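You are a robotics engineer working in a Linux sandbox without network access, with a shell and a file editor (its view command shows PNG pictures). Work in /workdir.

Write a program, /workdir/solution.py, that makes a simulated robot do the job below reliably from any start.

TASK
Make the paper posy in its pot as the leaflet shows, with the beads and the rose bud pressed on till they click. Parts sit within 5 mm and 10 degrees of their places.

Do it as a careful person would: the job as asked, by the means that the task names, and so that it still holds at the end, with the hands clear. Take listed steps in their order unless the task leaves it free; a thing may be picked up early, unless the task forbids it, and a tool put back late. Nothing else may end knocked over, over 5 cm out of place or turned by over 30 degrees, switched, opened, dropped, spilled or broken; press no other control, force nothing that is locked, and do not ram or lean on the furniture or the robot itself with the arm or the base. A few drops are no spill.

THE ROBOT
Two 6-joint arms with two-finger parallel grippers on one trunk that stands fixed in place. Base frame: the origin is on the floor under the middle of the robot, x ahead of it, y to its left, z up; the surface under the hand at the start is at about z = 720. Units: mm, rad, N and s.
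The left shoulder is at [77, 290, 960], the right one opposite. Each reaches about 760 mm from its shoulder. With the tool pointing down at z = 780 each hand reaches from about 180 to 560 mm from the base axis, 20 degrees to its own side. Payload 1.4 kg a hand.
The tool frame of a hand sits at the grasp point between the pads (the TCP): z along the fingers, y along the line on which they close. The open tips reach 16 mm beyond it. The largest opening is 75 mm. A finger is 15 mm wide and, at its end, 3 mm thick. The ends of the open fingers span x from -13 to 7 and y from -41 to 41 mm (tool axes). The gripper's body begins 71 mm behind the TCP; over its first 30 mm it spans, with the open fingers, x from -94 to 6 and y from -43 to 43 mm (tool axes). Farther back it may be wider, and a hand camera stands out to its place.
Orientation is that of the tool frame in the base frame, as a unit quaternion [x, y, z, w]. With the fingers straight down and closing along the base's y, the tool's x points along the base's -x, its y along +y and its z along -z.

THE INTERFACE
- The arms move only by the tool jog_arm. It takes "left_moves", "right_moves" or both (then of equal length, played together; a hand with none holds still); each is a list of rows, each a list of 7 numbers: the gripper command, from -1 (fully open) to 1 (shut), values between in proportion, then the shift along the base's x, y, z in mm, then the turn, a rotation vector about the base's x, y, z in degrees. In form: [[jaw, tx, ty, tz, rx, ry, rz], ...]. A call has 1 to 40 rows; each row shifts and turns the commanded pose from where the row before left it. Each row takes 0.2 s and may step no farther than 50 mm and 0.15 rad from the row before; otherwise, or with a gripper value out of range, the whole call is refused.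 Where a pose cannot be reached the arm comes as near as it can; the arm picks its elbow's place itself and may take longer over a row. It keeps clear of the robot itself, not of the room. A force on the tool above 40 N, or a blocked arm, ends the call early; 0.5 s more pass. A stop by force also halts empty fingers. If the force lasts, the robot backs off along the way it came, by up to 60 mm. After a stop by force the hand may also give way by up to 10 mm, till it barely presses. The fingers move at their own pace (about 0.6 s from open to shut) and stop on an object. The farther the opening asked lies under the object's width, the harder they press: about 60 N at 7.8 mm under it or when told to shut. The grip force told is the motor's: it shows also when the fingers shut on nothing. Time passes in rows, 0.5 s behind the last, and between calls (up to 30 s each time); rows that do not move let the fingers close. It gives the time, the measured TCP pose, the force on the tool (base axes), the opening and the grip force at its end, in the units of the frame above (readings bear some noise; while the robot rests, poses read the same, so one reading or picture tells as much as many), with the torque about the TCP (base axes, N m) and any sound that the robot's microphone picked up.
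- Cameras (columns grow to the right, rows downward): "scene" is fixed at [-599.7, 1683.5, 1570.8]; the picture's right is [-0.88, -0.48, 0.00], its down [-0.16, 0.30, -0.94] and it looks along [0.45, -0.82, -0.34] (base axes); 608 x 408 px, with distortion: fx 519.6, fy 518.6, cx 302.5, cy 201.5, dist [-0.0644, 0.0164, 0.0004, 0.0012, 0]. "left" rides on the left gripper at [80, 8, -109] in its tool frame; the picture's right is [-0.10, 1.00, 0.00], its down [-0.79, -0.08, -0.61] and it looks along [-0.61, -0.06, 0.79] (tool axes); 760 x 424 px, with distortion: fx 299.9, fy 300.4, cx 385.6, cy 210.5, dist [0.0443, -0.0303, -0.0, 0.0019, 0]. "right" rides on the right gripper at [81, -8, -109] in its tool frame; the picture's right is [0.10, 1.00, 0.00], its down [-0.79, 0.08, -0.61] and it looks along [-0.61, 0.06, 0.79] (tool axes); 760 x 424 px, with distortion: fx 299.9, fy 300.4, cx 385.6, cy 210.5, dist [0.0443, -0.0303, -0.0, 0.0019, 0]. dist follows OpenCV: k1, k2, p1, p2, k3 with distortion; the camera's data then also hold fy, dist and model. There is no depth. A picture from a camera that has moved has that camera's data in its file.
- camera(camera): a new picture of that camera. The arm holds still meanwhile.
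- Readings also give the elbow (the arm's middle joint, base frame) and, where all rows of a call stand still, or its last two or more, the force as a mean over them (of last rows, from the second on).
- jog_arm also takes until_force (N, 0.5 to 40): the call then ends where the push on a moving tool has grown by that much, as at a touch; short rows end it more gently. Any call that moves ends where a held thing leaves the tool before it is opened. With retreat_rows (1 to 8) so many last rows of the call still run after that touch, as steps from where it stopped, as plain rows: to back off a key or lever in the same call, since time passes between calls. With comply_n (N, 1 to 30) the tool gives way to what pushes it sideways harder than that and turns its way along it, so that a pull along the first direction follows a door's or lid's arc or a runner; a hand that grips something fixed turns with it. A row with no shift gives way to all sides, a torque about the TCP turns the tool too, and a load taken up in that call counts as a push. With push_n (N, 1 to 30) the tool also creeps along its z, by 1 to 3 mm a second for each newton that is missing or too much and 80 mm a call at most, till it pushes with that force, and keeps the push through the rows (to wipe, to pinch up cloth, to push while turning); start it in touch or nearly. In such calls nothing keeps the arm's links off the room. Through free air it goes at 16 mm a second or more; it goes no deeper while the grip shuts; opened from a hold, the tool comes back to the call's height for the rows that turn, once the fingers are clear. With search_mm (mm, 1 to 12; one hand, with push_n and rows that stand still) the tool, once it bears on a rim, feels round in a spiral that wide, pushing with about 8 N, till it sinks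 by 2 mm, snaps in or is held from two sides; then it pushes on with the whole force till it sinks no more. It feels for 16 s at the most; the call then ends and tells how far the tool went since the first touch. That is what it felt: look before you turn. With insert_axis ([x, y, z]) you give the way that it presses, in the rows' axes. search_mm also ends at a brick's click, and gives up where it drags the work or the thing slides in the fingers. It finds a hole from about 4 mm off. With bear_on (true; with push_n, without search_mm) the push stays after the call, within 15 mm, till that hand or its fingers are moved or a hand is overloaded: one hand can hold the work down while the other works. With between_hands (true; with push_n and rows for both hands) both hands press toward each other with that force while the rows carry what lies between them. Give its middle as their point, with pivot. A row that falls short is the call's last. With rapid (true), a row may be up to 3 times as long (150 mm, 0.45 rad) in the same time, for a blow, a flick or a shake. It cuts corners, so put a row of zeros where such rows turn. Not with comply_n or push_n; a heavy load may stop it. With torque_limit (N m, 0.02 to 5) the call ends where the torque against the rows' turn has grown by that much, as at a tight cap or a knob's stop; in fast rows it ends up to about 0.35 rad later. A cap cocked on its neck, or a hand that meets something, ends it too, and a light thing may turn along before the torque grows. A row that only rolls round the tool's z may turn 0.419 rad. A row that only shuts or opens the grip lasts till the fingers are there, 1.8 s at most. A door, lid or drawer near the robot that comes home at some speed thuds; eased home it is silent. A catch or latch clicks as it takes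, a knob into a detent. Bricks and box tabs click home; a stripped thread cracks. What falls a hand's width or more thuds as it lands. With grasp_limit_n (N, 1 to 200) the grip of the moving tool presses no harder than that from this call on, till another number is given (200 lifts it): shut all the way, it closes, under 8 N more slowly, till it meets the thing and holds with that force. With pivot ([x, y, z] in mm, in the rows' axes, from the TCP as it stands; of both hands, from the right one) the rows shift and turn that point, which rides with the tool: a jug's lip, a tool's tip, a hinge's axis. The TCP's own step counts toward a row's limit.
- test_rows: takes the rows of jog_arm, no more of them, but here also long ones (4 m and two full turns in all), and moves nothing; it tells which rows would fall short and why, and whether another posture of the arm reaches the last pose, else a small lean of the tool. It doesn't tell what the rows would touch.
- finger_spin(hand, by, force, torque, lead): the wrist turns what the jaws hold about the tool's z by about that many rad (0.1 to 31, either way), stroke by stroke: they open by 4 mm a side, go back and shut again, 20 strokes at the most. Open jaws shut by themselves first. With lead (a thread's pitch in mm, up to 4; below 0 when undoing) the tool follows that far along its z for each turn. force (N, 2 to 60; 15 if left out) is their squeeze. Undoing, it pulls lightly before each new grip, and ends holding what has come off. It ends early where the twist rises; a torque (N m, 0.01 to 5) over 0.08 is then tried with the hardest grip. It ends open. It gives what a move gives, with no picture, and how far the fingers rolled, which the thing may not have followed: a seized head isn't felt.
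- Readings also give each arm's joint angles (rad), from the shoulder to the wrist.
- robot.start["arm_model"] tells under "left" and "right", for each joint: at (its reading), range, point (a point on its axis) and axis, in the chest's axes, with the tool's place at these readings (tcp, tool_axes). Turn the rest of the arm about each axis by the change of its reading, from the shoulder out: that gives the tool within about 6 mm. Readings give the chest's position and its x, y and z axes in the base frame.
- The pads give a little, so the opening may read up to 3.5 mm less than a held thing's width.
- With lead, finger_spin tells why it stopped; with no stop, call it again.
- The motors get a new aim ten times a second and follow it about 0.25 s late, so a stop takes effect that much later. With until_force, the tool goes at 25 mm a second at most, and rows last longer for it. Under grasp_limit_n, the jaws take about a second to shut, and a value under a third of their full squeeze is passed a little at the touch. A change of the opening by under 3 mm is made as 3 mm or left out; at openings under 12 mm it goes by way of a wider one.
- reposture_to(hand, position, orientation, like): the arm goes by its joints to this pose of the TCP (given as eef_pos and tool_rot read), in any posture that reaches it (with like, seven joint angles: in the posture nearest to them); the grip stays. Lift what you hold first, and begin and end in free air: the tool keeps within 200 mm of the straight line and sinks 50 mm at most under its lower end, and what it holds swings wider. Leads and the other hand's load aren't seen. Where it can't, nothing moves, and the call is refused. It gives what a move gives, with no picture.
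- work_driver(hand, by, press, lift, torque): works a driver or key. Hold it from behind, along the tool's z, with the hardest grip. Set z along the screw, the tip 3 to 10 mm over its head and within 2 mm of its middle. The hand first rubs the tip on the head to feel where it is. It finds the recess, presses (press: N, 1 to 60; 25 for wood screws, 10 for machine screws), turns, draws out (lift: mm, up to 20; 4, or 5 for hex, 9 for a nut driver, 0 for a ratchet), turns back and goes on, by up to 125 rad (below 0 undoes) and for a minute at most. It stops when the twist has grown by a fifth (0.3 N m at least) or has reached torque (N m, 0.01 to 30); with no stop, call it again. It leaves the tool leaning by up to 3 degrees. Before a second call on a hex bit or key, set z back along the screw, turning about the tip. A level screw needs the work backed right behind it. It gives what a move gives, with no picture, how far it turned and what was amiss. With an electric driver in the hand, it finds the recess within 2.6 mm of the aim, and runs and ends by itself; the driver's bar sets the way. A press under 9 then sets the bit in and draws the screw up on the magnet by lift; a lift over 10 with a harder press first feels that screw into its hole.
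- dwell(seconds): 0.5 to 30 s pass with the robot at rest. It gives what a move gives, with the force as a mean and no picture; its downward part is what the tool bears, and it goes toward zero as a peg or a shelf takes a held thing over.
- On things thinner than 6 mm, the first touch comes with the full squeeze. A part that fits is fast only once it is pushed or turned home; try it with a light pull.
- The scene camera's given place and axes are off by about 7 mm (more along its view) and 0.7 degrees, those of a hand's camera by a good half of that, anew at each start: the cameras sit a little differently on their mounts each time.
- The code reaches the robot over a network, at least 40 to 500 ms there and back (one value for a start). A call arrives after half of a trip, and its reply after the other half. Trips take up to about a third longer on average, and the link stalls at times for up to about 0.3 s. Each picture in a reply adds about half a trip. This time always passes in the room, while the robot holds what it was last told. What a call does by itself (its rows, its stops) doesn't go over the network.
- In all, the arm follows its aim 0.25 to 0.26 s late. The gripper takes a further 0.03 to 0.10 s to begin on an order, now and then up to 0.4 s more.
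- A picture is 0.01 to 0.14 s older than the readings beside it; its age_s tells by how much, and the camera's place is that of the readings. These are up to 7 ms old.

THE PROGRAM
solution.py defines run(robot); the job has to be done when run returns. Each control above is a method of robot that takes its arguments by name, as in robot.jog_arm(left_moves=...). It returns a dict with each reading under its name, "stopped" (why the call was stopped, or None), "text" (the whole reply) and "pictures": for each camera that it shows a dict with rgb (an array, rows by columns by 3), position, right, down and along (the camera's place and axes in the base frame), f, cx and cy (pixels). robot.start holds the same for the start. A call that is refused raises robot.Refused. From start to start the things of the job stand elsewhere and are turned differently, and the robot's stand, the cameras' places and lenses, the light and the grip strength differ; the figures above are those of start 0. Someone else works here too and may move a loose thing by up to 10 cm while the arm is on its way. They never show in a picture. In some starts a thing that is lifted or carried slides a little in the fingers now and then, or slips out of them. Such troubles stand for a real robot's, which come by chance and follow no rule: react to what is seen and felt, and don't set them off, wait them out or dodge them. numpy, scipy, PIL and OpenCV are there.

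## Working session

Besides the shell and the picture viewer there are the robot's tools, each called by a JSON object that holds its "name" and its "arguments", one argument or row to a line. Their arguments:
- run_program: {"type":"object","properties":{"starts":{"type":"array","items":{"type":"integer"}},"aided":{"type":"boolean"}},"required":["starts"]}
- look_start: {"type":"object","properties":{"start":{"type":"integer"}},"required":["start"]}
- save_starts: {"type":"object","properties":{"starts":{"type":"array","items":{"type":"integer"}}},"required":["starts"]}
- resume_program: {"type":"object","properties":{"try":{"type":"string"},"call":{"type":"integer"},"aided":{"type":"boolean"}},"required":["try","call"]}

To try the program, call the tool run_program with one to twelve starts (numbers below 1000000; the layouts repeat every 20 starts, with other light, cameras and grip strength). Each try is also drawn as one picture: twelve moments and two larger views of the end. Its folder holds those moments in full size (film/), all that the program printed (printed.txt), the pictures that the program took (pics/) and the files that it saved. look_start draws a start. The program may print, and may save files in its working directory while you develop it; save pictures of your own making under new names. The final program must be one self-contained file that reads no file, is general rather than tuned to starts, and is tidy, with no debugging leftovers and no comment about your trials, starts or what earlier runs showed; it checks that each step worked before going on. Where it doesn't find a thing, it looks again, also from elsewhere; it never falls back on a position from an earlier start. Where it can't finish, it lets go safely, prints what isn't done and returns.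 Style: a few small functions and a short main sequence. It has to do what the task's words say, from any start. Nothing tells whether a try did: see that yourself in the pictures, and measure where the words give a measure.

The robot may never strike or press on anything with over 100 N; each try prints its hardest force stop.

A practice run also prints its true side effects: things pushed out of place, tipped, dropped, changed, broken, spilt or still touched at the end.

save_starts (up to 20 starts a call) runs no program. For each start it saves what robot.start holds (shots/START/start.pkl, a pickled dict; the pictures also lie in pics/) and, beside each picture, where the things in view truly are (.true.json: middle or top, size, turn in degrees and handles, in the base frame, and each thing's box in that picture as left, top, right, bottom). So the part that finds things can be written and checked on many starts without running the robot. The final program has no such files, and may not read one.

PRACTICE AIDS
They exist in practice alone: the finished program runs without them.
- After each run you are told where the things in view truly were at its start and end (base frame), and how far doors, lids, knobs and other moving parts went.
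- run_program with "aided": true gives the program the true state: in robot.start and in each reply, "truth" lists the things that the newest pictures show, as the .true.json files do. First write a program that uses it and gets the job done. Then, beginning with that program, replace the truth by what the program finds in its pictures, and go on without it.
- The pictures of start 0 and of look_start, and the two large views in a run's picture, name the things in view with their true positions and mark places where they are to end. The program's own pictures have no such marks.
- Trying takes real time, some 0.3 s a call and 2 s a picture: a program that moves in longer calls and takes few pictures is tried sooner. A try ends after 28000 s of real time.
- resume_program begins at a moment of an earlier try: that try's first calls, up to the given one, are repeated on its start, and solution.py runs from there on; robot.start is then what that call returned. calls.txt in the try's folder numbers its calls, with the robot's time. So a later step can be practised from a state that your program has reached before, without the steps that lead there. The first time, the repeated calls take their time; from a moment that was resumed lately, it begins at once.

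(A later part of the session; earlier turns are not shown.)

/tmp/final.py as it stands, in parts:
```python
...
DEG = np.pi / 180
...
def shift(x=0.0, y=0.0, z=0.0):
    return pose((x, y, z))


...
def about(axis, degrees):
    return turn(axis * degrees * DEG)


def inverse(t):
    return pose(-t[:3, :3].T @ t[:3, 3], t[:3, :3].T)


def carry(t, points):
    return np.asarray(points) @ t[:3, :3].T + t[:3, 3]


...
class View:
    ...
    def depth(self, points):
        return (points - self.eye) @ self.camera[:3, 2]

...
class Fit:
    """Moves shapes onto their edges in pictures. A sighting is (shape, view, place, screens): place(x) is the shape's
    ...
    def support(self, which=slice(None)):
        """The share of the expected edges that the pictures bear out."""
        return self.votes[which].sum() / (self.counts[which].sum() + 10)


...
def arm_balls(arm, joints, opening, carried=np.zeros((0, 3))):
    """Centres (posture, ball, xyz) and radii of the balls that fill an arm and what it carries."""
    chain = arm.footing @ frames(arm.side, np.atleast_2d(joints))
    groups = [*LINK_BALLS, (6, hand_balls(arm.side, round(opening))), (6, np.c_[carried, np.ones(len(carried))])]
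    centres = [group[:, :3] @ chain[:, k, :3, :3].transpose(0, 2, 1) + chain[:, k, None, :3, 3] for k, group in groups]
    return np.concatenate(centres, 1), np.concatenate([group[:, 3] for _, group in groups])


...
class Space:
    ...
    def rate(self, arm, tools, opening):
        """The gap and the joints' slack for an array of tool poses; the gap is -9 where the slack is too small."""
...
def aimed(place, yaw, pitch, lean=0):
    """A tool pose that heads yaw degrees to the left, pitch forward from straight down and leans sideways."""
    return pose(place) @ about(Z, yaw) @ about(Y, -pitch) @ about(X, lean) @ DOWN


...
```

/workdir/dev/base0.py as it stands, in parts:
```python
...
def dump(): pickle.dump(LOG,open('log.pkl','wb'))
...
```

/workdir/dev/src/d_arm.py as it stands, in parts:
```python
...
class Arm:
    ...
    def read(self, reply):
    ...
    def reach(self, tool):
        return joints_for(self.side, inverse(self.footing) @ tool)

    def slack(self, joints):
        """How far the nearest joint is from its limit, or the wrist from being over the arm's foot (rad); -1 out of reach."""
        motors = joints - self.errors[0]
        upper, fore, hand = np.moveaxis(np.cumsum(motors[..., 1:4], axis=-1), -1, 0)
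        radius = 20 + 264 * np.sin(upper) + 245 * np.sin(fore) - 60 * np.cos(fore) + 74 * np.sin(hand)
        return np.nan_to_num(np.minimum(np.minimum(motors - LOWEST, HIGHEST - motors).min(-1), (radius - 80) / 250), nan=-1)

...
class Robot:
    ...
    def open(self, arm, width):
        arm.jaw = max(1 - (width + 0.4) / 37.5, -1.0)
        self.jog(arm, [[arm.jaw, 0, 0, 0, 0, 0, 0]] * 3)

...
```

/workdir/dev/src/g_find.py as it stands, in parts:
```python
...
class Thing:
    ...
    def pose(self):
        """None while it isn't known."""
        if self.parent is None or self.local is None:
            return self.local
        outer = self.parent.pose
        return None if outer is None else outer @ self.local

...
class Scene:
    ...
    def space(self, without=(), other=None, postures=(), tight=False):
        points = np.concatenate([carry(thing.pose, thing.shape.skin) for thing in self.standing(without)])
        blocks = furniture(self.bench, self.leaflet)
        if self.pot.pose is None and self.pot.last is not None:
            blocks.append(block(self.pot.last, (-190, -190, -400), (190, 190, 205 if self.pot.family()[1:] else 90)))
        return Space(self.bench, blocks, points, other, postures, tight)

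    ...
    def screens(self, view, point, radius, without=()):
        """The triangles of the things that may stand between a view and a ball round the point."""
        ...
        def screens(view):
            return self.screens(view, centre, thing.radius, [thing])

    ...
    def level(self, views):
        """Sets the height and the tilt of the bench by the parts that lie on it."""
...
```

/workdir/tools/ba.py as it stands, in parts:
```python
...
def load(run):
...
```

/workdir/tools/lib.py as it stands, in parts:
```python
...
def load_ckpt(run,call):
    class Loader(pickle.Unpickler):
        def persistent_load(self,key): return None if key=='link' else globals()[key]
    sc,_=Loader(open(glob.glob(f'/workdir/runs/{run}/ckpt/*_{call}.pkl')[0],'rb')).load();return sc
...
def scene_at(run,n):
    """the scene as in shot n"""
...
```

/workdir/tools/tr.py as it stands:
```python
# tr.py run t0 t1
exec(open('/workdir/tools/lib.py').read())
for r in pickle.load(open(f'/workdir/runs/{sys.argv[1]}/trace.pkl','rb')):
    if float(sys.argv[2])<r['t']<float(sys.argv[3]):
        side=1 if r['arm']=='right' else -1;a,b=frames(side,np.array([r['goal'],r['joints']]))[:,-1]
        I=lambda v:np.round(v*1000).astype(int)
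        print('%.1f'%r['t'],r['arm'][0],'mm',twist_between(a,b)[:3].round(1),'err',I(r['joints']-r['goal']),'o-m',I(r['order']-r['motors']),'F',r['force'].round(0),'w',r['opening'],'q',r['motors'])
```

```bash
cd /workdir; for s in 65 32 36; do echo "=== $s"; grep -n -E "=====|TROUBLE|Error|Trouble|DONE|File" runs/029_start$s/log.txt | tail -22 | cut -c1-190; done
```

```text
=== 65
574:1101 ===== fit bead right 16.24 tilt 0.0 drop 1.0
627:1197 ===== move bead right 8.58 [ 418.79 -369.25]
659:[103]1273 ===== fit bead right 14.69 tilt 20.0 drop 1.0
711:1348 ===== fit stem right 16.6 tilt 28.0 drop 1.0
747:1424 ===== drag calyx left [-69.16 -10.75   1.28]
770:[119]1503 ===== drag calyx left [-44.47  -6.83   0.82]
790:[121]1577 ===== drag calyx left [-44.48  -6.79   0.82]
809:[123]1650 ===== drag calyx left [-44.48  -6.79   0.82]
832:[125]1723 ===== drag calyx left [-44.48  -6.77   0.82]
851:[127]1785 ===== drag calyx left [-44.48  -6.79   0.82]
868:[129]1848 ===== drag calyx left [-44.48  -6.78   0.82]
887:[131]1910 ===== drag calyx left [-44.48  -6.77   0.82]
907:[133]1980 ===== drag calyx left [-44.48  -6.78   0.82]
924:[135]2046 ===== drag calyx left [-44.48  -6.75   0.82]
941:[137]2107 ===== drag calyx left [-69.18 -10.59   1.28]
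958:[139]2169 ===== drag calyx left [-43.06  13.05   0.89]
975:  File "solution.py", line 2453, in run
978:  File "solution.py", line 2441, in make_posy
981:  File "solution.py", line 2303, in do_step
984:  File "solution.py", line 2222, in persist
985:    raise Trouble(f"the {thing.name} isn't done after {TRIES} tries")
986:<run_path>.Trouble: the calyx isn't done after 12 tries
=== 32
80: 242 ===== move middle cup right 18.56 [ 414.74 -407.8 ]
97: 262 TROUBLE the right arm was stopped: stopped in row 5 (right hand): the force on the tool passed its limit at 42 N (the readings are from after the stop); the commanded pose is now the
100: 265 ===== move middle cup right 18.56 [ 414.74 -407.8 ]
117: 286 TROUBLE the right arm was stopped: stopped in row 5 (right hand): the force on the tool passed its limit at 40 N (the readings are from after the stop); the commanded pose is now th
120: 289 ===== move middle cup right 18.56 [ 414.74 -407.8 ]
137: 309 TROUBLE the right arm was stopped: stopped in row 5 (right hand): the force on the tool passed its limit at 40 N (the readings are from after the stop); the commanded pose is now th
140: 312 ===== move middle cup right 18.56 [ 414.74 -407.8 ]
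158: 334 TROUBLE the right arm was stopped: stopped in row 3 (right hand): the force on the tool passed its limit at 40 N (the readings are from after the stop); the commanded pose is now th
162: 339 ===== move middle cup right 18.56 [ 414.74 -407.8 ]
179: 359 TROUBLE the right arm was stopped: stopped in row 5 (right hand): the force on the tool passed its limit at 40 N (the readings are from after the stop); the commanded pose is now th
182: 363 ===== move middle cup right 18.56 [ 414.74 -407.8 ]
199: 382 TROUBLE the right arm was stopped: stopped in row 5 (right hand): the force on the tool passed its limit at 40 N (the readings are from after the stop); the commanded pose is now th
202: 386 ===== move middle cup right 18.56 [ 414.74 -407.8 ]
219: 406 TROUBLE the right arm was stopped: stopped in row 5 (right hand): the force on the tool passed its limit at 42 N (the readings are from after the stop); the commanded pose is now th
222: 409 ===== move middle cup right 18.56 [ 414.74 -407.8 ]
239: 429 TROUBLE the right arm was stopped: stopped in row 4 (right hand): the force on the tool passed its limit at 41 N (the readings are from after the stop); the commanded pose is now th
243:  File "solution.py", line 2453, in run
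246:  File "solution.py", line 2436, in make_posy
249:  File "solution.py", line 2322, in clear_place
252:  File "solution.py", line 2222, in persist
253:    raise Trouble(f"the {thing.name} isn't done after {TRIES} tries")
254:<run_path>.Trouble: the middle cup isn't done after 12 tries
=== 36
198:1025 ===== fit star flower right 16.6 tilt 28.0 drop 1.5
212:1098 ===== fit star flower right 16.11 tilt 35.0 drop 1.5
227:1180 ===== fit bead right 16.79 tilt 0.0 drop 1.0
246:1266 ===== fit bead right 14.69 tilt 20.0 drop 1.0
267:1348 ===== fit bead left 12.41 tilt 28.0 drop 1.0
287:1443 ===== fit stem right 16.6 tilt 28.0 drop 1.0
301:1529 ===== fit calyx right 17.82 tilt 0.0 drop 2.0
317:1600 ===== fit large cup right 17.86 tilt 10.0 drop 2.0
333:1680 ===== fit middle cup left 16.26 tilt 25.0 drop 11.0
348:1773 ===== fit small cup right 17.86 tilt 10.0 drop 10.0
364:1859 ===== move bud right 13.24 [336.44  68.95]
372:[169]1916 ===== fit bud left 18.29 tilt 90.0 drop 8.0
386:[176]1994 ===== bring home bud right 16.22 tilt 20.0 21.6
395:[179]2049 TROUBLE the bud isn't where it should be
411:  File "solution.py", line 2453, in run
414:  File "solution.py", line 2441, in make_posy
417:  File "solution.py", line 2303, in do_step
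420:  File "solution.py", line 2219, in persist
423:  File "solution.py", line 2213, in find_lost
426:  File "solution.py", line 1715, in seek
427:    raise Trouble(f"the {thing.name} isn't to be found")
428:<run_path>.Trouble: the bud isn't to be found
```

```bash
cd /workdir && sed -n 18,62p runs/029_start32/log.txt | cut -c1-200; echo ======; sed -n 360,412p runs/029_start36/log.txt | cut -c1-220; echo =====; sed -n 747,800p runs/029_start65/log.txt | cut -c1-200
```

```text
  98     rehearse stem 17.16 left
  98     rehearse stem 16.6 right
  98     rehearse star flower 17.72 right
  98     rehearse star flower 18.72 left
  98     rehearse star flower 18.72 right
  98     rehearse bead 17.23 right
  98     rehearse bead 17.66 left
  98     rehearse bead 17.66 right
 120 ##### checkpoint call 49 real 145 cpu 22
 120 ===== move middle cup right 18.56 [ 414.74 -407.8 ]
 129 seen middle cup 0.63 [-0.9   0.3   0.35  0.01 -0.    0.39] 
[1] 132 close middle cup 0.66 [-0.02 -0.47  0.45 -0.01  0.   -0.24] 
[2] 152 gripped 8.51 15.1 [-12.36  15.97   3.67]
 152 TROUBLE the fingers missed the middle cup
 167 middle cup [361. -98.] 0.64
[3] 167 ===== move middle cup right 18.56 [ 414.74 -407.8 ]
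 175 seen middle cup 0.62 [-0.48 -0.57  0.72  0.02 -0.    0.63] 
[4] 186 close middle cup 0.66 [-1.71  2.06 -1.61 -0.04  0.   -1.47] 
[5] 193   HEARD stopped in row 4 (right hand): the force on the tool passed its limit at 41 N (the readings are from after the stop); the commanded pose is now the measured one ['stops so far: 1, the 
 193 TROUBLE the right arm was stopped: stopped in row 4 (right hand): the force on the tool passed its limit at 41 N (the readings are from after the stop); the commanded pose is now the measured one
 194   HEARD None ['stops so far: 1, the hardest at 41 N']
 196   HEARD None ['stops so far: 1, the hardest at 41 N']
 196 ===== move middle cup right 18.56 [ 414.74 -407.8 ]
 198   HEARD None ['stops so far: 1, the hardest at 41 N']
 200   HEARD None ['stops so far: 1, the hardest at 41 N']
 200   bearings 10.92
 200 seen middle cup 0.66 [ 1.58 -0.84  1.46  0.02 -0.    0.74] 
[6] 202   HEARD None ['stops so far: 1, the hardest at 41 N']
 203   HEARD None ['stops so far: 1, the hardest at 41 N']
 204   HEARD None ['stops so far: 1, the hardest at 41 N']
 206   HEARD None ['stops so far: 1, the hardest at 41 N']
 207   HEARD None ['stops so far: 1, the hardest at 41 N']
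 208   HEARD None ['stops so far: 1, the hardest at 41 N']
 209   HEARD None ['stops so far: 1, the hardest at 41 N']
 211   HEARD None ['stops so far: 1, the hardest at 41 N']
 211 close middle cup 0.61 [-1.65  1.38 -1.96 -0.    0.   -0.16] 
[7] 213   HEARD None ['stops so far: 1, the hardest at 41 N']
 214   HEARD None ['stops so far: 1, the hardest at 41 N']
 216   HEARD stopped in row 4 (right hand): the force on the tool passed its limit at 42 N (the readings are from after the stop); the commanded pose is now the measured one ['stops so far: 2, the har
 216 TROUBLE the right arm was stopped: stopped in row 4 (right hand): the force on the tool passed its limit at 42 N (the readings are from after the stop); the commanded pose is now the measured one
 217   HEARD None ['stops so far: 2, the hardest at 42 N']
 219   HEARD None ['stops so far: 2, the hardest at 42 N']
 219 ===== move middle cup right 18.56 [ 414.74 -407.8 ]
 221   HEARD None ['stops so far: 2, the hardest at 42 N']
 223   HEARD None ['stops so far: 2, the hardest at 42 N']
======
1845 fed [0.48 0.57 0.47 0.31 0.3  0.48] [ 0.26 -0.34 -6.35] lean 1.35 pot [ 389.65 -102.42  715.79] side [ 0.47  1.25 -0.98] in hand [-0.08 -0.16 -0.73  1.68  0.52  4.19]
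[163]1850 down [ 0.49  0.23 10.14] [3.1 3.6 0.7]
1855 released [0.49 0.57 0.58 0.39 0.24 0.37] [  0.29   0.26 -15.56] lean 0.3 pot [ 389.28 -102.4   716.2 ] side [ 1.39  0.68 -2.89] in hand 
[164]1859 ##### checkpoint call 857 real 1873 cpu 177
1859 ===== move bud right 13.24 [336.44  68.95]
1876 seen bud 0.7 [-1.46  2.26  0.45  0.    0.    0.18] 
[165]1879 close bud 0.65 [-0.12  0.44  0.54  0.01  0.    0.41] 
[166]1888 gripped 0.76 16.1 [ 1.66 -1.06 -0.05]
1891 lifted 16.1
1891 lifted bud 0.2 [-0.17 -0.17  0.9   0.89 -1.02 -0.02] 
[167]1906 carried bud 0.36 [  0.76  -0.42  -9.81  -6.3  -22.91   0.34] 
[168]1916 set down bud 0.69 [-0.57  1.08  0.39 -0.   -0.   -0.15] 
[169]1916 ===== fit bud left 18.29 tilt 90.0 drop 8.0
1940 seen bud 0.83 [-0.1   0.32  0.28  0.01  0.    0.56] 
[170]1944 close bud 0.78 [-0.56  0.66  0.51 -0.01 -0.   -0.4 ] 
[171]1952 gripped 0.75 15.8 [-0.55  1.19 -1.21]
1955 lifted 15.8
1955 lifted bud 0.76 [-0.65  0.09  0.46 -0.29 -1.08  0.43] 
[172]1973 above [0.   0.2  0.5  0.34 0.41 0.43 0.56] [ 3.03  1.27 23.56] lean 1.2 pot [ 390.4  -100.6   713.78] side [-0.   -1.12  1.64] in hand [ 0.33 -0.07 -0.05  0.02 -0.19 -0.14]
[173]1978 near [0.   0.4  0.54 0.3  0.23 0.7  0.47] [-0.2   0.02  2.96] lean 0.96 pot [ 390.16 -101.09  713.4 ] side [-1.08 -1.04  2.95] in hand [ 0.31 -0.04  0.19  0.    0.56 -0.08]
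[174]1983   hover 0.38
1985   advanced [ 0.03  0.04 -2.26] [-0.8 -0.3  0.4]
1986   advanced [-0.13 -0.09 -4.77] [-0.3 -0.6  1.1]
1986 fed [0.   0.27 0.51 0.27 0.2  0.64 0.3 ] [ 0.44 -0.28 -4.69] lean 0.64 pot [ 390.34 -100.58  713.52] side [-1.82 -1.36  2.69] in hand [ 0.12 -0.03 -0.13 -0.    1.1  -0.03]
[175]1990 down [-0.79 -0.05  7.83] [-1.4  0.2 -0.4]
1994 released [0.   0.21 0.52 0.4  0.27 0.47 0.53] [  0.01  -0.02 -11.35] lean 0.88 pot [ 389.86 -100.29  714.2 ] side [-1.43 -1.88  2.08] in hand 
[176]1994 ===== bring home bud right 16.22 tilt 20.0 21.6
2014 seen [0.42 0.09 0.67 0.31 0.27 0.22 0.29]
[177]2019 close [0.44 0.19 0.6  0.31 0.19 0.2  0.55]
[178]2028 gripped 0.72 15.4 [0.61 0.04 0.44]
2040 press 3 1.03 [-3.4 -2.2  1.1] 0.37 [0.29 1.02 0.35] 0
2041 press 6 6.36 [-2.1 -0.4  6.4] -0.85 [-0.35  0.93 -0.85] 0
2043   HEARD None ['heard: snap']
2043 press 9 9.28 [-0.9 -0.1  9.3] -2.07 [ 0.03  1.33 -2.08] 1
2049 released [0.44 0.1  0.06 0.09 0.12 0.02 0.1 ] [  0.14  -0.14 -14.05] lean 1.52 pot [ 390.18 -101.95  715.78] side [-0.37  1.26 -1.49] in hand 
[179]2049 TROUBLE the bud isn't where it should be
2070 pot pot 0.48 [-1.16  0.12  0.26  0.    0.    0.22] 
[180]2076 again bud 0.03
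[181]2101 bud None 0.0
2112   bearings 8.35
2112 bud [ 587. -363.] 0.12
2122 bud [ 587. -363.] 0.12
2128 bud [ 592. -366.] 0.07
2136 bud [ 592. -366.] 0.07
2152 bud [ 592. -366.] 0.07
2160 bud [ 592. -366.] 0.07
2175   bearings 12.35
2175 bud [ 592. -366.] 0.07
2182 bud [ 592. -366.] 0.07
2199 bud [ 592. -366.] 0.07
2199 Traceback (most recent call last):
  File "solution.py", line 2453, in run
    make_posy(scene)
=====
1424 ===== drag calyx left [-69.16 -10.75   1.28]
1432   HEARD None ['head pan, tilt: [-0.415, 1.033]']
1435   HEARD None ['head pan, tilt: [-0.415, 1.033]']
1438   HEARD None ['head pan, tilt: [-0.415, 1.033]']
1448   HEARD None ['head pan, tilt: [-0.415, 1.033]']
1451   HEARD None ['head pan, tilt: [-0.415, 1.033]']
1451 seen calyx 0.38 [-1.41  1.28  0.11  0.01 -0.    0.33] 
[118]1453   HEARD None ['head pan, tilt: [-0.415, 1.033]']
1455   HEARD None ['head pan, tilt: [-0.415, 1.033]']
1456   HEARD None ['head pan, tilt: [-0.415, 1.033]']
1457   HEARD None ['head pan, tilt: [-0.415, 1.033]']
1459   HEARD None ['head pan, tilt: [-0.415, 1.033]']
1467   HEARD None ['head pan, tilt: [-0.415, 1.033]']
1467 dragged [-0.36  6.26 -7.34] [-0.4  1.7  2.7]
1470   HEARD None ['head pan, tilt: [-0.415, 1.033]']
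1479   HEARD None ['head pan, tilt: [-0.415, 1.033]']
1481   HEARD None ['head pan, tilt: [-0.415, 1.033]']
1483   HEARD None ['head pan, tilt: [-0.415, 1.033]']
1491   HEARD None ['head pan, tilt: [-0.415, 1.033]']
1493   HEARD None ['head pan, tilt: [-0.415, 1.033]']
1502   HEARD None ['head pan, tilt: [-0.415, 1.033]']
1503   HEARD None ['head pan, tilt: [-0.415, 1.033]']
1503 calyx [735. 103.] 0.48
[119]1503 ===== drag calyx left [-44.47  -6.83   0.82]
1512   HEARD None ['head pan, tilt: [-0.415, 1.033]']
1515   HEARD None ['head pan, tilt: [-0.415, 1.033]']
1518   HEARD None ['head pan, tilt: [-0.415, 1.033]']
1518 seen calyx 0.0 [ 0.  0.  0. -0.  0. -0.] HIDDEN
[120]1521   HEARD None ['head pan, tilt: [-0.415, 1.033]']
1522   HEARD None ['head pan, tilt: [-0.415, 1.033]']
1524   HEARD None ['head pan, tilt: [-0.415, 1.033]']
1530   HEARD None ['head pan, tilt: [-0.415, 1.033]']
1530 dragged [ 1.48  2.74 -6.23] [ 6.6 -1.2 -0.4]
1533   HEARD None ['head pan, tilt: [-0.415, 1.033]']
1542   HEARD None ['head pan, tilt: [-0.415, 1.033]']
1544   HEARD None ['head pan, tilt: [-0.415, 1.033]']
1546   HEARD None ['head pan, tilt: [-0.415, 1.033]']
1554   HEARD None ['head pan, tilt: [-0.415, 1.033]']
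1556   HEARD None ['head pan, tilt: [-0.415, 1.033]']
1565   HEARD None ['head pan, tilt: [-0.415, 1.033]']
1574   HEARD None ['head pan, tilt: [-0.415, 1.033]']
1577   HEARD None ['head pan, tilt: [-0.415, 1.033]']
1577 calyx [734. 103.] 0.48
[121]1577 ===== drag calyx left [-44.48  -6.79   0.82]
1586   HEARD None ['head pan, tilt: [-0.415, 1.033]']
1588   HEARD None ['head pan, tilt: [-0.415, 1.033]']
1597   HEARD None ['head pan, tilt: [-0.415, 1.033]']
1603   HEARD None ['head pan, tilt: [-0.415, 1.033]']
1603 seen calyx 0.0 [0. 0. 0. 0. 0. 0.] HIDDEN
[122]1606   HEARD None ['head pan, tilt: [-0.415, 1.033]']
1607   HEARD None ['head pan, tilt: [-0.415, 1.033]']
1609   HEARD None ['head pan, tilt: [-0.415, 1.033]']
1615   HEARD None ['head pan, tilt: [-0.415, 1.033]']
1615 dragged [ 2.35  1.66 -6.95] [ 4.4 -0.7  1.1]
```

```bash
cd /workdir && export OMP_NUM_THREADS=1 OPENBLAS_NUM_THREADS=1; cat tools/show.py | head -20; python tools/tr.py 029_start36 2036 2050 | cut -c1-200; python tools/show.py 029_start36 176,178,179 60 400 0 3 2>&1 | tail -3
```

```text
# usage: show.py run shots(comma) [mm] [size] [marks 0/1] [cols]
exec(open('/workdir/tools/lib.py').read())
A=sys.argv;mm=float(A[3]) if len(A)>3 else 35;size=int(A[4]) if len(A)>4 else 330;marks=int(A[5]) if len(A)>5 else 1;ims=[]
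for n in map(int,A[2].split(',')):
    d,V=load_shot(A[1],n)
    for v in V:
        c=np.array(d['centre']);half=max(10,int(mm*300/max(v.depth(c),40)));s=size/2/half;x0,y0=np.round(v.project(c)-half).astype(int)
        M=np.array([[s,0,-x0*s+(s-1)/2],[0,s,-y0*s+(s-1)/2]],float)
        im=cv2.warpAffine(np.uint8(v.raw),M,(size,size),flags=cv2.INTER_CUBIC);im=(255*(im/255.)**(1/1.4)).astype(np.uint8)
        for j,k in enumerate(d['which'][::-1] if marks else []):
            cs=carry(d['poses'][k],SHAPES[k].corners if d.get('corners',[None]*30)[k] is None else d['corners'][k]);o=Outline(SHAPES[k],cs,v,[SHAPES[i].triangles(d['poses'][i]) for i in d['which'] if i!=k],spacing=max(1.2,6/s))
            if len(o.edges):
                for p in o.pixels(cs)@M[:,:2].T+M[:,2]: cv2.circle(im,tuple(np.round(p*16).astype(int)),9,(0,255,255) if j==0 else (255,0,255),-1,cv2.LINE_AA,4)
        im=np.ascontiguousarray(im[::-1,::-1]);cv2.putText(im,f"{n} {d['label']} {v.name[0]}",(3,14),0,.5,(255,255,0),1);ims.append(im)
sheet(ims,int(A[6]) if len(A)>6 else 4)
2038.6 l mm [0.9 0.  0.4] err [-1  4 -8  6 -3 -8] o-m [ 3  0  4 -9 -1 11] F [-3.  2.  1.] w 75.0 q [0.4  0.86 1.31 0.84 0.61 0.6 ]
2040.1 r mm [0.3 1.  0.4] err [ 3 -3  4 -7  5  4] o-m [-2 24  5 15 -4 -2] F [-3. -2.  1.] w 15.4 q [0.56 0.35 1.57 0.98 1.78 0.79]
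2041.6 r mm [-0.4  0.9 -0.9] err [ 3  0  3 -4  1  2] o-m [ -6  36  20  18 -10  -6] F [-2. -0.  6.] w 15.4 q [0.56 0.35 1.57 0.98 1.77 0.79]
2043.0 r mm [ 0.   1.3 -2.1] err [ 3  4  2 -6  0  2] o-m [ -6  45  34  26 -11  -6] F [-1. -0.  9.] w 15.4 q [0.56 0.35 1.57 0.98 1.77 0.79]
2044.5 r mm [ 0.9  1.8 -0.4] err [ 2  1  1 -8 -2  3] o-m [-5 -5 -5 11  0 -7] F [-1. -1. -1.] w 15.4 q [0.55 0.35 1.57 0.98 1.77 0.79]
2049.3 r mm [-0.4 -0.3 -1.1] err [ 0 -2  7 -5  0 -2] o-m [ -3   0 -12   8  -2  -2] F [-1. -0. -1.] w 20.5 q [0.55 0.34 1.46 1.09 1.77 0.79]
```

View /workdir/view/a.png

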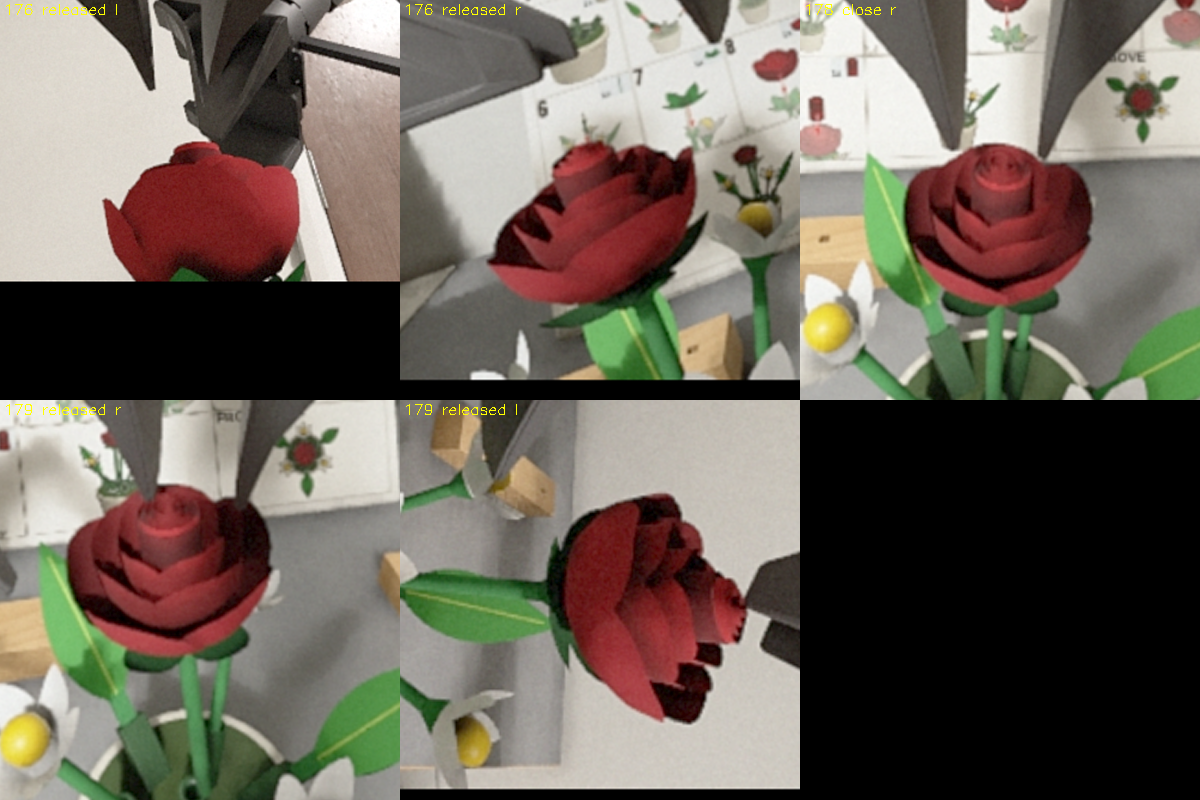

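```bash
cd /workdir && export OMP_NUM_THREADS=1 OPENBLAS_NUM_THREADS=1; python tools/tr.py 029_start65 1448 1471 | cut -c1-200;python tools/tr.py 029_start65 1515 1534 | cut -c1-200; grep -E "^.{0,12}(calyx \[|dragged|seen calyx)" runs/029_start65/log.txt | tail -36 | cut -c1-100; python tools/show.py 029_start65 118,119,120,139 90 400 1 3 2>&1 | tail -3
```

```text
1451.1 l mm [ 2.1 -0.9  2.5] err [-1  1 -4 -9 -3  0] o-m [-2  3  0  5  7  3] F [ 7. -3. -1.] w 0.0 q [0.32 1.43 0.66 0.23 1.93 1.72]
1453.7 l mm [-0.5  0.6 -2. ] err [-1  4 -2  1 -1  0] o-m [ 2  1 -3 -5  4  3] F [-3.  2.  1.] w 0.0 q [0.32 1.47 0.66 0.2  1.93 1.72]
1455.0 l mm [-1.1  0.9 -3.4] err [-1  2  7 -6 -1  0] o-m [ 4 -8 -2  2  4  3] F [ 5. -3. -1.] w 0.0 q [0.33 1.47 0.67 0.19 1.94 1.72]
1456.3 l mm [-1.6  0.6 -2.9] err [ 0  0  6  0 -1  0] o-m [  4  -8 -14   7   5   1] F [-0.  1. -0.] w 0.0 q [0.33 1.47 0.66 0.2  1.93 1.72]
1457.6 l mm [-0.  -1.3  0.9] err [ 3 -4  8 -8  3  2] o-m [  1  -4 -20  16   2  -3] F [-3.  2.  1.] w 0.0 q [0.33 1.46 0.67 0.19 1.94 1.72]
1459.7 l mm [-1.6 -0.9 -4. ] err [  3  12 -15  13   2  -2] o-m [ -4  29  31  44  -8 -12] F [-4.  2.  5.] w 0.0 q [0.32 1.49 0.63 0.21 1.94 1.72]
1467.8 l mm [-0.4  6.2 -7.4] err [ -4  14  10 -24  17   6] o-m [  8  15  12  74 -18 -14] F [-0.  2.  3.] w 0.0 q [ 0.38  1.19  1.31 -0.16  2.    1.77]
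1470.3 l mm [-1.   0.6  0.6] err [ 0 -5  8 -1  3  5] o-m [  1  -2 -11   8   0  -5] F [ 2. -1. -1.] w 0.0 q [ 0.38  1.12  1.34 -0.11  2.    1.78]
1518.7 l mm [1.8 0.3 2.2] err [ -1   5 -18  13   1   1] o-m [-1  0 14 -9  2  2] F [0. 0. 0.] w 0.0 q [0.37 1.39 0.79 0.1  2.12 1.83]
1521.5 l mm [ 0.1 -1.2  0.4] err [ 2  0  1 -4  0  1] o-m [ 1  4 -6  1 -3 -1] F [-1.  2.  1.] w 0.0 q [0.38 1.44 0.78 0.06 2.12 1.83]
1522.8 l mm [-0.6 -0.9 -0.8] err [2 1 0 0 0 0] o-m [-5  3 -5  5 -3 -4] F [-4.  1.  1.] w 0.0 q [0.38 1.45 0.78 0.07 2.12 1.83]
1524.7 l mm [-0.9 -2.  -3.5] err [  2   6   4 -14  -7   2] o-m [ -4  38  18  63  -6 -17] F [-3.  1.  4.] w 0.0 q [0.38 1.46 0.77 0.05 2.12 1.83]
1530.3 l mm [ 1.4  2.7 -6.3] err [ -4  20  -4 -25   2   5] o-m [  6  13  33  74 -10 -14] F [ 7. -1. -0.] w 0.0 q [ 0.42  1.29  1.17 -0.16  2.16  1.87]
1533.1 l mm [-1.1  0.5 -5.8] err [ 0 12 -2 -6  2  4] o-m [ -1 -17   6  11  -1  -3] F [ 2. -1. -1.] w 0.0 q [ 0.42  1.23  1.2  -0.13  2.16  1.88]
 112 calyx [739. 102.] 0.57
1451 seen calyx 0.38 [-1.41  1.28  0.11  0.01 -0.    0.33] 
1467 dragged [-0.36  6.26 -7.34] [-0.4  1.7  2.7]
1503 calyx [735. 103.] 0.48
1518 seen calyx 0.0 [ 0.  0.  0. -0.  0. -0.] HIDDEN
1530 dragged [ 1.48  2.74 -6.23] [ 6.6 -1.2 -0.4]
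1577 calyx [734. 103.] 0.48
1603 seen calyx 0.0 [0. 0. 0. 0. 0. 0.] HIDDEN
1615 dragged [ 2.35  1.66 -6.95] [ 4.4 -0.7  1.1]
1650 calyx [732. 103.] 0.48
1669 seen calyx 0.0 [ 0.  0.  0. -0.  0. -0.] HIDDEN
1686 dragged [ 0.75  3.93 -5.55] [ 9.4 -3.1 -2.2]
1723 calyx [731. 103.] 0.47
1739 seen calyx 0.0 [ 0.  0.  0. -0.  0.  0.] HIDDEN
1753 dragged [-0.82  4.31 -6.35] [ 5.  -0.3  1.3]
1785 calyx [729. 104.] 0.41
1803 seen calyx 0.0 [ 0.  0.  0. -0.  0. -0.] HIDDEN
1814 dragged [ 1.92  3.04 -6.29] [ 4.3 -0.5  1.4]
1848 calyx [728. 104.] 0.38
1863 seen calyx 0.0 [ 0.  0.  0.  0. -0.  0.] HIDDEN
1873 dragged [ 1.47  2.21 -7.16] [ 4.9 -0.3  1.2]
1910 calyx [728. 104.] 0.43
1927 seen calyx 0.0 [ 0.  0.  0. -0. -0.  0.] HIDDEN
1940 dragged [ 2.66  2.31 -7.03] [ 5.  -1.5  1.1]
1980 calyx [727. 104.] 0.39
1998 seen calyx 0.0 [0. 0. 0. 0. 0. 0.] HIDDEN
2008 dragged [ 3.03  2.32 -6.77] [ 4.8 -0.9  1.1]
2046 calyx [725. 104.] 0.44
2063 seen calyx 0.0 [ 0.  0.  0.  0. -0.  0.] HIDDEN
2074 dragged [ 0.66  2.35 -7.69] [ 4.  -0.6  0.9]
2107 calyx [722. 106.] 0.46
2123 seen calyx 0.55 [-0.4  -0.04  0.08 -0.01  0.   -0.28] 
2136 dragged [ 4.74  4.41 -5.96] [ 5.8 -0.9  2. ]
2169 calyx [699. 106.] 0.39
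2187 seen calyx 0.46 [-1.4   0.43 -0.07 -0.    0.   -0.1 ] 
2205 dragged [ 2.4  -0.88 -4.57] [ 5.1 -0.9  0.5]
```

View /workdir/view/a.png

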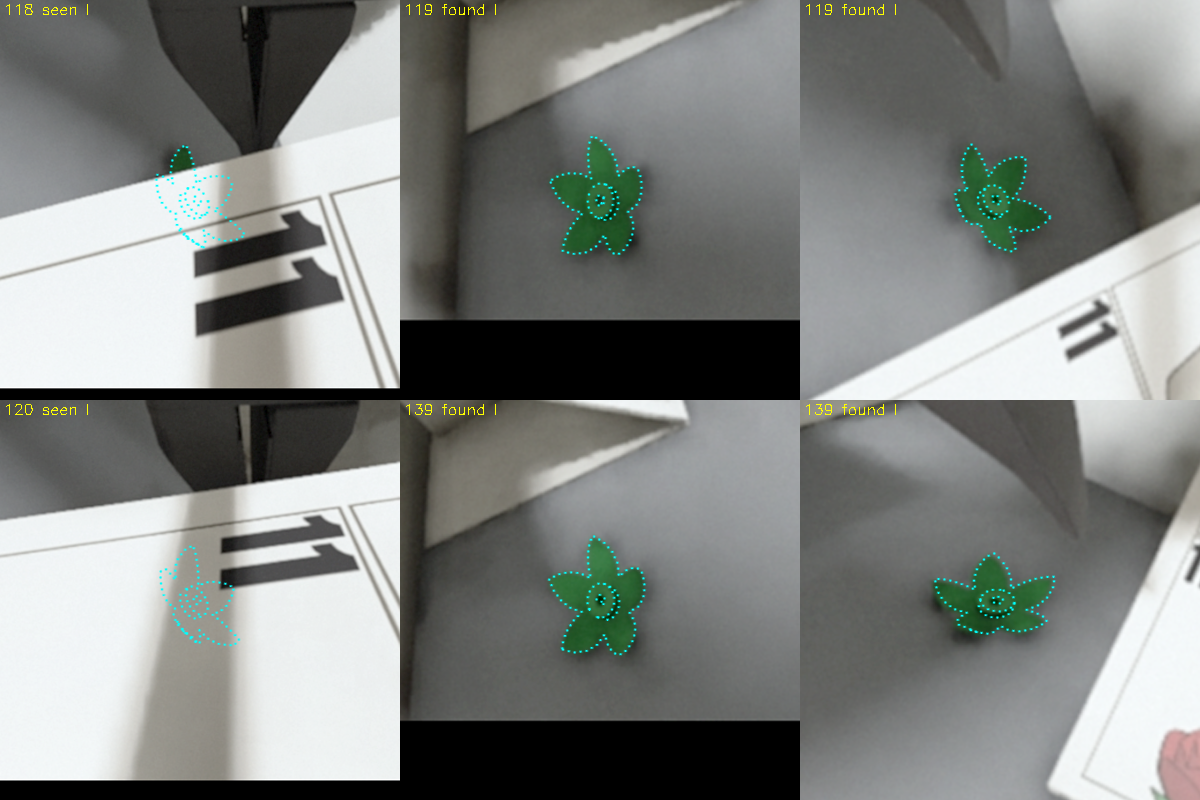

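```bash
cd /workdir && export OMP_NUM_THREADS=1 OPENBLAS_NUM_THREADS=1; ls runs/029_start65/ckpt | sort -n | tail -3; cat > /tmp/hub.py <<'EOF'
exec(open('/workdir/tools/lib.py').read())
f=sorted(glob.glob('/workdir/runs/029_start65/ckpt/*'),key=lambda f:float(os.path.basename(f).split('_')[0]))[-1]
sc=load_ckpt('029_start65',int(f.split('_')[-1][:-4]))
c=sc.calyx;print(c.pose[:3,3],(inverse(sc.bench)@c.pose)[:3,3],(inverse(sc.leaflet)@c.pose)[:3,3],sc.leaflet[:3,3],sc.leaflet[:3,2])
arm=sc.robot.left;space=sc.space([c],tight=True);up=sc.bench[:3,2]
for op in (20,):
  for lean in (0,-8,8,-16,16,-30,30,-45,45):
    ang=list(itertools.product(range(-60,61,4),range(20,76,3),(0,180)))
    T=np.array([aimed(carry(c.pose,Z*(1.5+6*np.sin(p*DEG)+12*abs(np.sin(lean*DEG)))),y,p,lean)@about(Z,r)@shift(z=-15) for y,p,r in ang])
    g,s=space.rate(arm,T,op);ok=s>0.06
    k=np.argmax(g);print(op,lean,'reach',ok.sum(),'best gap',g[k].round(1),ang[k],s[k].round(2))
    if lean==0:
        cen,rad=arm_balls(arm,arm.reach(T[k]),op)
        for i,(fr,half) in enumerate(space.blocks):
            o=abs(carry(fr,cen[0]))-half;d=np.linalg.norm(np.maximum(o,0),axis=1)+np.minimum(o.max(1),0)-rad;j=d.argmin();print('  block',i,d[j].round(1),rad[j],carry(inverse(T[k]),cen[0][j]).round())
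EOF
python /tmp/hub.py
```

```text
1197.20_559.pkl
1348.90_632.pkl
1424.60_665.pkl
[740.09 102.68 709.49] [206.82 271.59  -0.  ] [ 92.62 269.72  51.7 ] [ 634.03 -167.03  711.83] [ 0.51 -0.    0.86]
20 0 reach 99 best gap -9.0 (-60, 20, 0) -1.0
  block 0 nan 40.0 [nan nan nan]
  block 1 nan 40.0 [nan nan nan]
  block 2 nan 40.0 [nan nan nan]
  block 3 nan 40.0 [nan nan nan]
  block 4 nan 40.0 [nan nan nan]
  block 5 nan 40.0 [nan nan nan]
  block 6 nan 40.0 [nan nan nan]
20 -8 reach 102 best gap -9.0 (-60, 20, 0) -1.0
20 8 reach 103 best gap -8.6 (-24, 56, 0) 0.27
20 -16 reach 113 best gap -3.8 (0, 53, 0) 0.15
20 16 reach 104 best gap -9.0 (-60, 20, 0) -1.0
20 -30 reach 145 best gap 3.2 (32, 47, 0) 0.19
20 30 reach 89 best gap -9.0 (-60, 20, 0) -1.0
20 -45 reach 197 best gap 5.5 (52, 38, 0) 0.41
20 45 reach 66 best gap -9.0 (-60, 20, 0) -1.0
```

```bash
cd /workdir && export OMP_NUM_THREADS=1 OPENBLAS_NUM_THREADS=1; cat > /tmp/hub.py <<'EOF'
exec(open('/workdir/tools/lib.py').read())
sc=load_ckpt('029_start65',665)
c=sc.calyx
arm=sc.robot.left;space=sc.space([c],tight=True);up=sc.bench[:3,2]
op=20
ang=list(itertools.product(range(-60,61,4),range(20,76,3),(0,180)))
T=np.array([aimed(carry(c.pose,Z*(1.5+6*np.sin(p*DEG))),y,p,0)@about(Z,r)@shift(z=-15) for y,p,r in ang])
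J=arm.reach(T);s=arm.slack(J);rows=[]
for k in np.flatnonzero(s>0.06):
    cen,rad=arm_balls(arm,J[k],op);r=[]
    for i,(fr,half) in enumerate(space.blocks):
        o=abs(carry(fr,cen[0]))-half;d=np.linalg.norm(np.maximum(o,0),axis=1)+np.minimum(o.max(1),0)-rad;j=d.argmin();r.append((d[j],i,rad[j],carry(inverse(T[k]),cen[0][j]).round()))
    d=cen[0]@space.level[:3]+space.level[3]-rad;j=d.argmin();r.append((d[j],'table',rad[j],carry(inverse(T[k]),cen[0][j]).round()))
    r.sort(key=lambda x:x[0]);rows.append((r[0][0],ang[k],s[k].round(2),[(round(a,1),b,round(c_),d) for a,b,c_,d in r[:2]]))
for r in sorted(rows,key=lambda r:-r[0])[:8]: print(r[1:])
EOF
python /tmp/hub.py | sed 's/np.float64//g'; ls runs/029_start65/film | head -20
```

```text
((-20, 56, 0), (0.24), [((-12.5), 'table', 22, array([  86.,   -0., -120.])), ((-7.5), 4, 22, array([  86.,   16., -120.]))])
((-16, 56, 0), (0.25), [((-12.5), 'table', 22, array([  86.,    0., -120.])), ((2.8), 4, 22, array([  86.,   16., -120.]))])
((-4, 56, 0), (0.15), [((-12.5), 'table', 22, array([  86.,   16., -120.])), ((0.2), 2, 14, array([-81., -41., -73.]))])
((-12, 56, 0), (0.24), [((-12.5), 'table', 22, array([  86.,   16., -120.])), ((4.8), 2, 14, array([-81., -41., -73.]))])
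((-8, 56, 0), (0.2), [((-12.5), 'table', 22, array([  86.,   16., -120.])), ((2.4), 2, 14, array([-81., -41., -73.]))])
((-24, 56, 0), (0.22), [((-17.4), 4, 22, array([  86.,   16., -120.])), ((-12.5), 'table', 22, array([  86.,    0., -120.]))])
((4, 59, 0), (0.15), [((-20.7), 'table', 22, array([  86.,   16., -120.])), ((-7.1), 2, 14, array([ -5., -41., -73.]))])
((-24, 59, 0), (0.36), [((-20.7), 'table', 22, array([  86.,   -0., -120.])), ((-17.4), 4, 22, array([  86.,   16., -120.]))])
00_0s.png
01_64s.png
02_107s.png
03_203s.png
04_339s.png
05_525s.png
06_727s.png
07_1008s.png
08_1244s.png
09_1542s.png
10_1814s.png
11_2217s.png
```

```bash
cd /workdir && export OMP_NUM_THREADS=1 OPENBLAS_NUM_THREADS=1; grep -n "def scene_at" -A22 tools/lib.py; cat > /tmp/neigh.py <<'EOF'
exec(open('/workdir/tools/lib.py').read())
R=[]
for run in sys.argv[2:]:
    for f in sorted(glob.glob(f'/workdir/runs/{run}/shots/*.pkl')):
        n=int(f[-7:-4]);d=pickle.load(open(f,'rb'))
        if d['label'] not in ('seen','carried'): continue
        out=scene_at(run,n);sc,V=out[0],out[1];v=V[0];t0=time.process_time()
        for t in sc.loose:
            if t.parent is sc.racks and t.pose is not None and sc.things.index(t) not in d['which'] and v.depth(t.centre)>50 and np.linalg.norm(t.centre-v.eye)<420:
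                fit=Fit([(t.shape,v,lambda x,t=t:pose(x)@t.pose,sc.screens(v,t.centre,t.radius,[t]))],[4,4,2],(7,4,2,1.5))
                if fit.counts[0]>8: R.append((run,n,t.name,int(fit.counts[0]),round(fit.support(),2),round(np.linalg.norm(t.centre-v.eye)),round(np.linalg.norm((t.centre-d['centre'])[:2])),np.linalg.norm(fit.x).round(1)))
pickle.dump(R,open(sys.argv[1],'wb'))
EOF

```

```text
77:def scene_at(run,n):
78-    """the scene as in shot n"""
79-    sc=load_ckpt(run,last_call(run));d,V=load_shot(run,n)
80-    for a in sc.robot.arms:
81-        a.play=0;a.motors=a.motors_for(a.reach(d['tools'][a.name]));a.held=None
82-    for k,t in enumerate(sc.things):
83-        p=d['parent'][k];t.parent=None if p is None else getattr(sc.robot,p) if isinstance(p,str) else sc.things[p]
84-        t.local,t.hinge,t.give,t.shape=d['local'][k],d['hinge'][k],d['give'][k],t.form;t.forms=[t.form];t.first=t.local
85-        if d['corners'][k] is not None: t.shape=copy.copy(t.form);t.shape.corners=d['corners'][k];t.forms.append(t.shape)
86-        if isinstance(p,str): t.parent.held=t;t.parent.grip=GRIPS[t.form];t.parent.opening=GRIPS[t.form].width
87-    sc.steps=steps_of(sc);return sc,V
88-def dump_scene(sc,f):
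89-    names={id(v):k for k,v in globals().items() if isinstance(v,(Shape,type,Grip))}
90-    class Saver(pickle.Pickler):
91-        def persistent_id(self,o): return 'link' if isinstance(o,_L) else names.get(id(o)) if isinstance(o,(Shape,type,Grip)) else None
92-    Saver(open(f,'wb')).dump(sc)
93-def read_scene(f):
94-    class Loader(pickle.Unpickler):
95-        def persistent_load(self,key): return None if key=='link' else globals()[key]
96-    return Loader(open(f,'rb')).load()
```

```bash
cd /workdir && export OMP_NUM_THREADS=1 OPENBLAS_NUM_THREADS=1; (timeout 500 python /tmp/neigh.py /tmp/nA.pkl 029_start32 029_start34 029_start35 029_start36 028_start21 028_start23 &  timeout 500 python /tmp/neigh.py /tmp/nB.pkl 029_start37 029_start38 029_start65 029_start67 028_start26 028_start28; wait); python - <<'EOF'
import pickle,numpy as np
R=pickle.load(open('/tmp/nA.pkl','rb'))+pickle.load(open('/tmp/nB.pkl','rb'))
for nm in sorted({r[2] for r in R}):
    for lo,hi in ((9,20),(20,40),(40,100),(100,9999)):
        s=np.array([r[4] for r in R if r[2]==nm and lo<=r[3]<hi])
        if len(s): print(nm,lo,len(s),np.percentile(s,[0,2,10,50]).round(2))
for r in R:
    if r[4]<0.16 and r[3]>=15: print(*r)
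EOF
```

```text
bead 9 54 [0.14 0.2  0.31 0.45]
bead 20 129 [0.27 0.32 0.43 0.58]
bead 40 11 [0.56 0.56 0.56 0.61]
bud 9 11 [0.27 0.29 0.39 0.47]
bud 20 21 [0.5  0.51 0.57 0.68]
bud 40 59 [0.53 0.58 0.7  0.76]
calyx 9 5 [0.2  0.22 0.29 0.46]
calyx 20 5 [0.36 0.36 0.37 0.47]
calyx 40 23 [0.11 0.22 0.36 0.5 ]
calyx 100 44 [0.42 0.42 0.46 0.55]
large cup 9 5 [0.1  0.1  0.1  0.37]
large cup 20 10 [0.33 0.35 0.42 0.5 ]
large cup 40 19 [0.32 0.34 0.39 0.53]
large cup 100 47 [0.37 0.41 0.47 0.57]
middle cup 9 1 [0.42 0.42 0.42 0.42]
middle cup 20 10 [0.34 0.37 0.47 0.55]
middle cup 40 33 [0.39 0.4  0.43 0.56]
middle cup 100 31 [0.47 0.48 0.48 0.6 ]
pot 9 8 [0.22 0.22 0.24 0.28]
pot 20 8 [0.24 0.24 0.25 0.38]
pot 40 17 [0.23 0.25 0.29 0.38]
pot 100 95 [0.01 0.01 0.02 0.39]
small cup 9 4 [0.24 0.25 0.29 0.44]
small cup 20 11 [0.05 0.12 0.41 0.54]
small cup 40 45 [0.16 0.37 0.53 0.62]
small cup 100 38 [0.47 0.48 0.51 0.58]
star flower 9 3 [0.22 0.23 0.27 0.45]
star flower 20 14 [0.27 0.27 0.29 0.42]
star flower 40 28 [0.37 0.38 0.4  0.56]
star flower 100 91 [0.35 0.4  0.45 0.58]
029_start32 1 pot 179 0.04 245 129 2.2
029_start32 4 pot 504 0.02 226 129 3.3
029_start32 6 pot 584 0.02 219 129 1.4
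029_start32 8 pot 601 0.02 219 129 0.8
029_start32 10 pot 609 0.02 219 129 1.2
029_start32 12 pot 607 0.02 218 129 1.1
029_start32 14 pot 608 0.02 219 129 1.1
029_start32 16 pot 604 0.02 218 129 0.5
029_start32 18 pot 593 0.01 221 129 1.6
029_start32 20 pot 607 0.01 218 129 1.6
029_start32 22 pot 608 0.02 217 129 1.6
029_start32 24 pot 598 0.01 218 129 1.4
029_start37 52 calyx 85 0.11 323 136 4.8
028_start28 117 pot 242 0.14 250 212 4.4
028_start28 117 small cup 25 0.05 402 327 1.5
```

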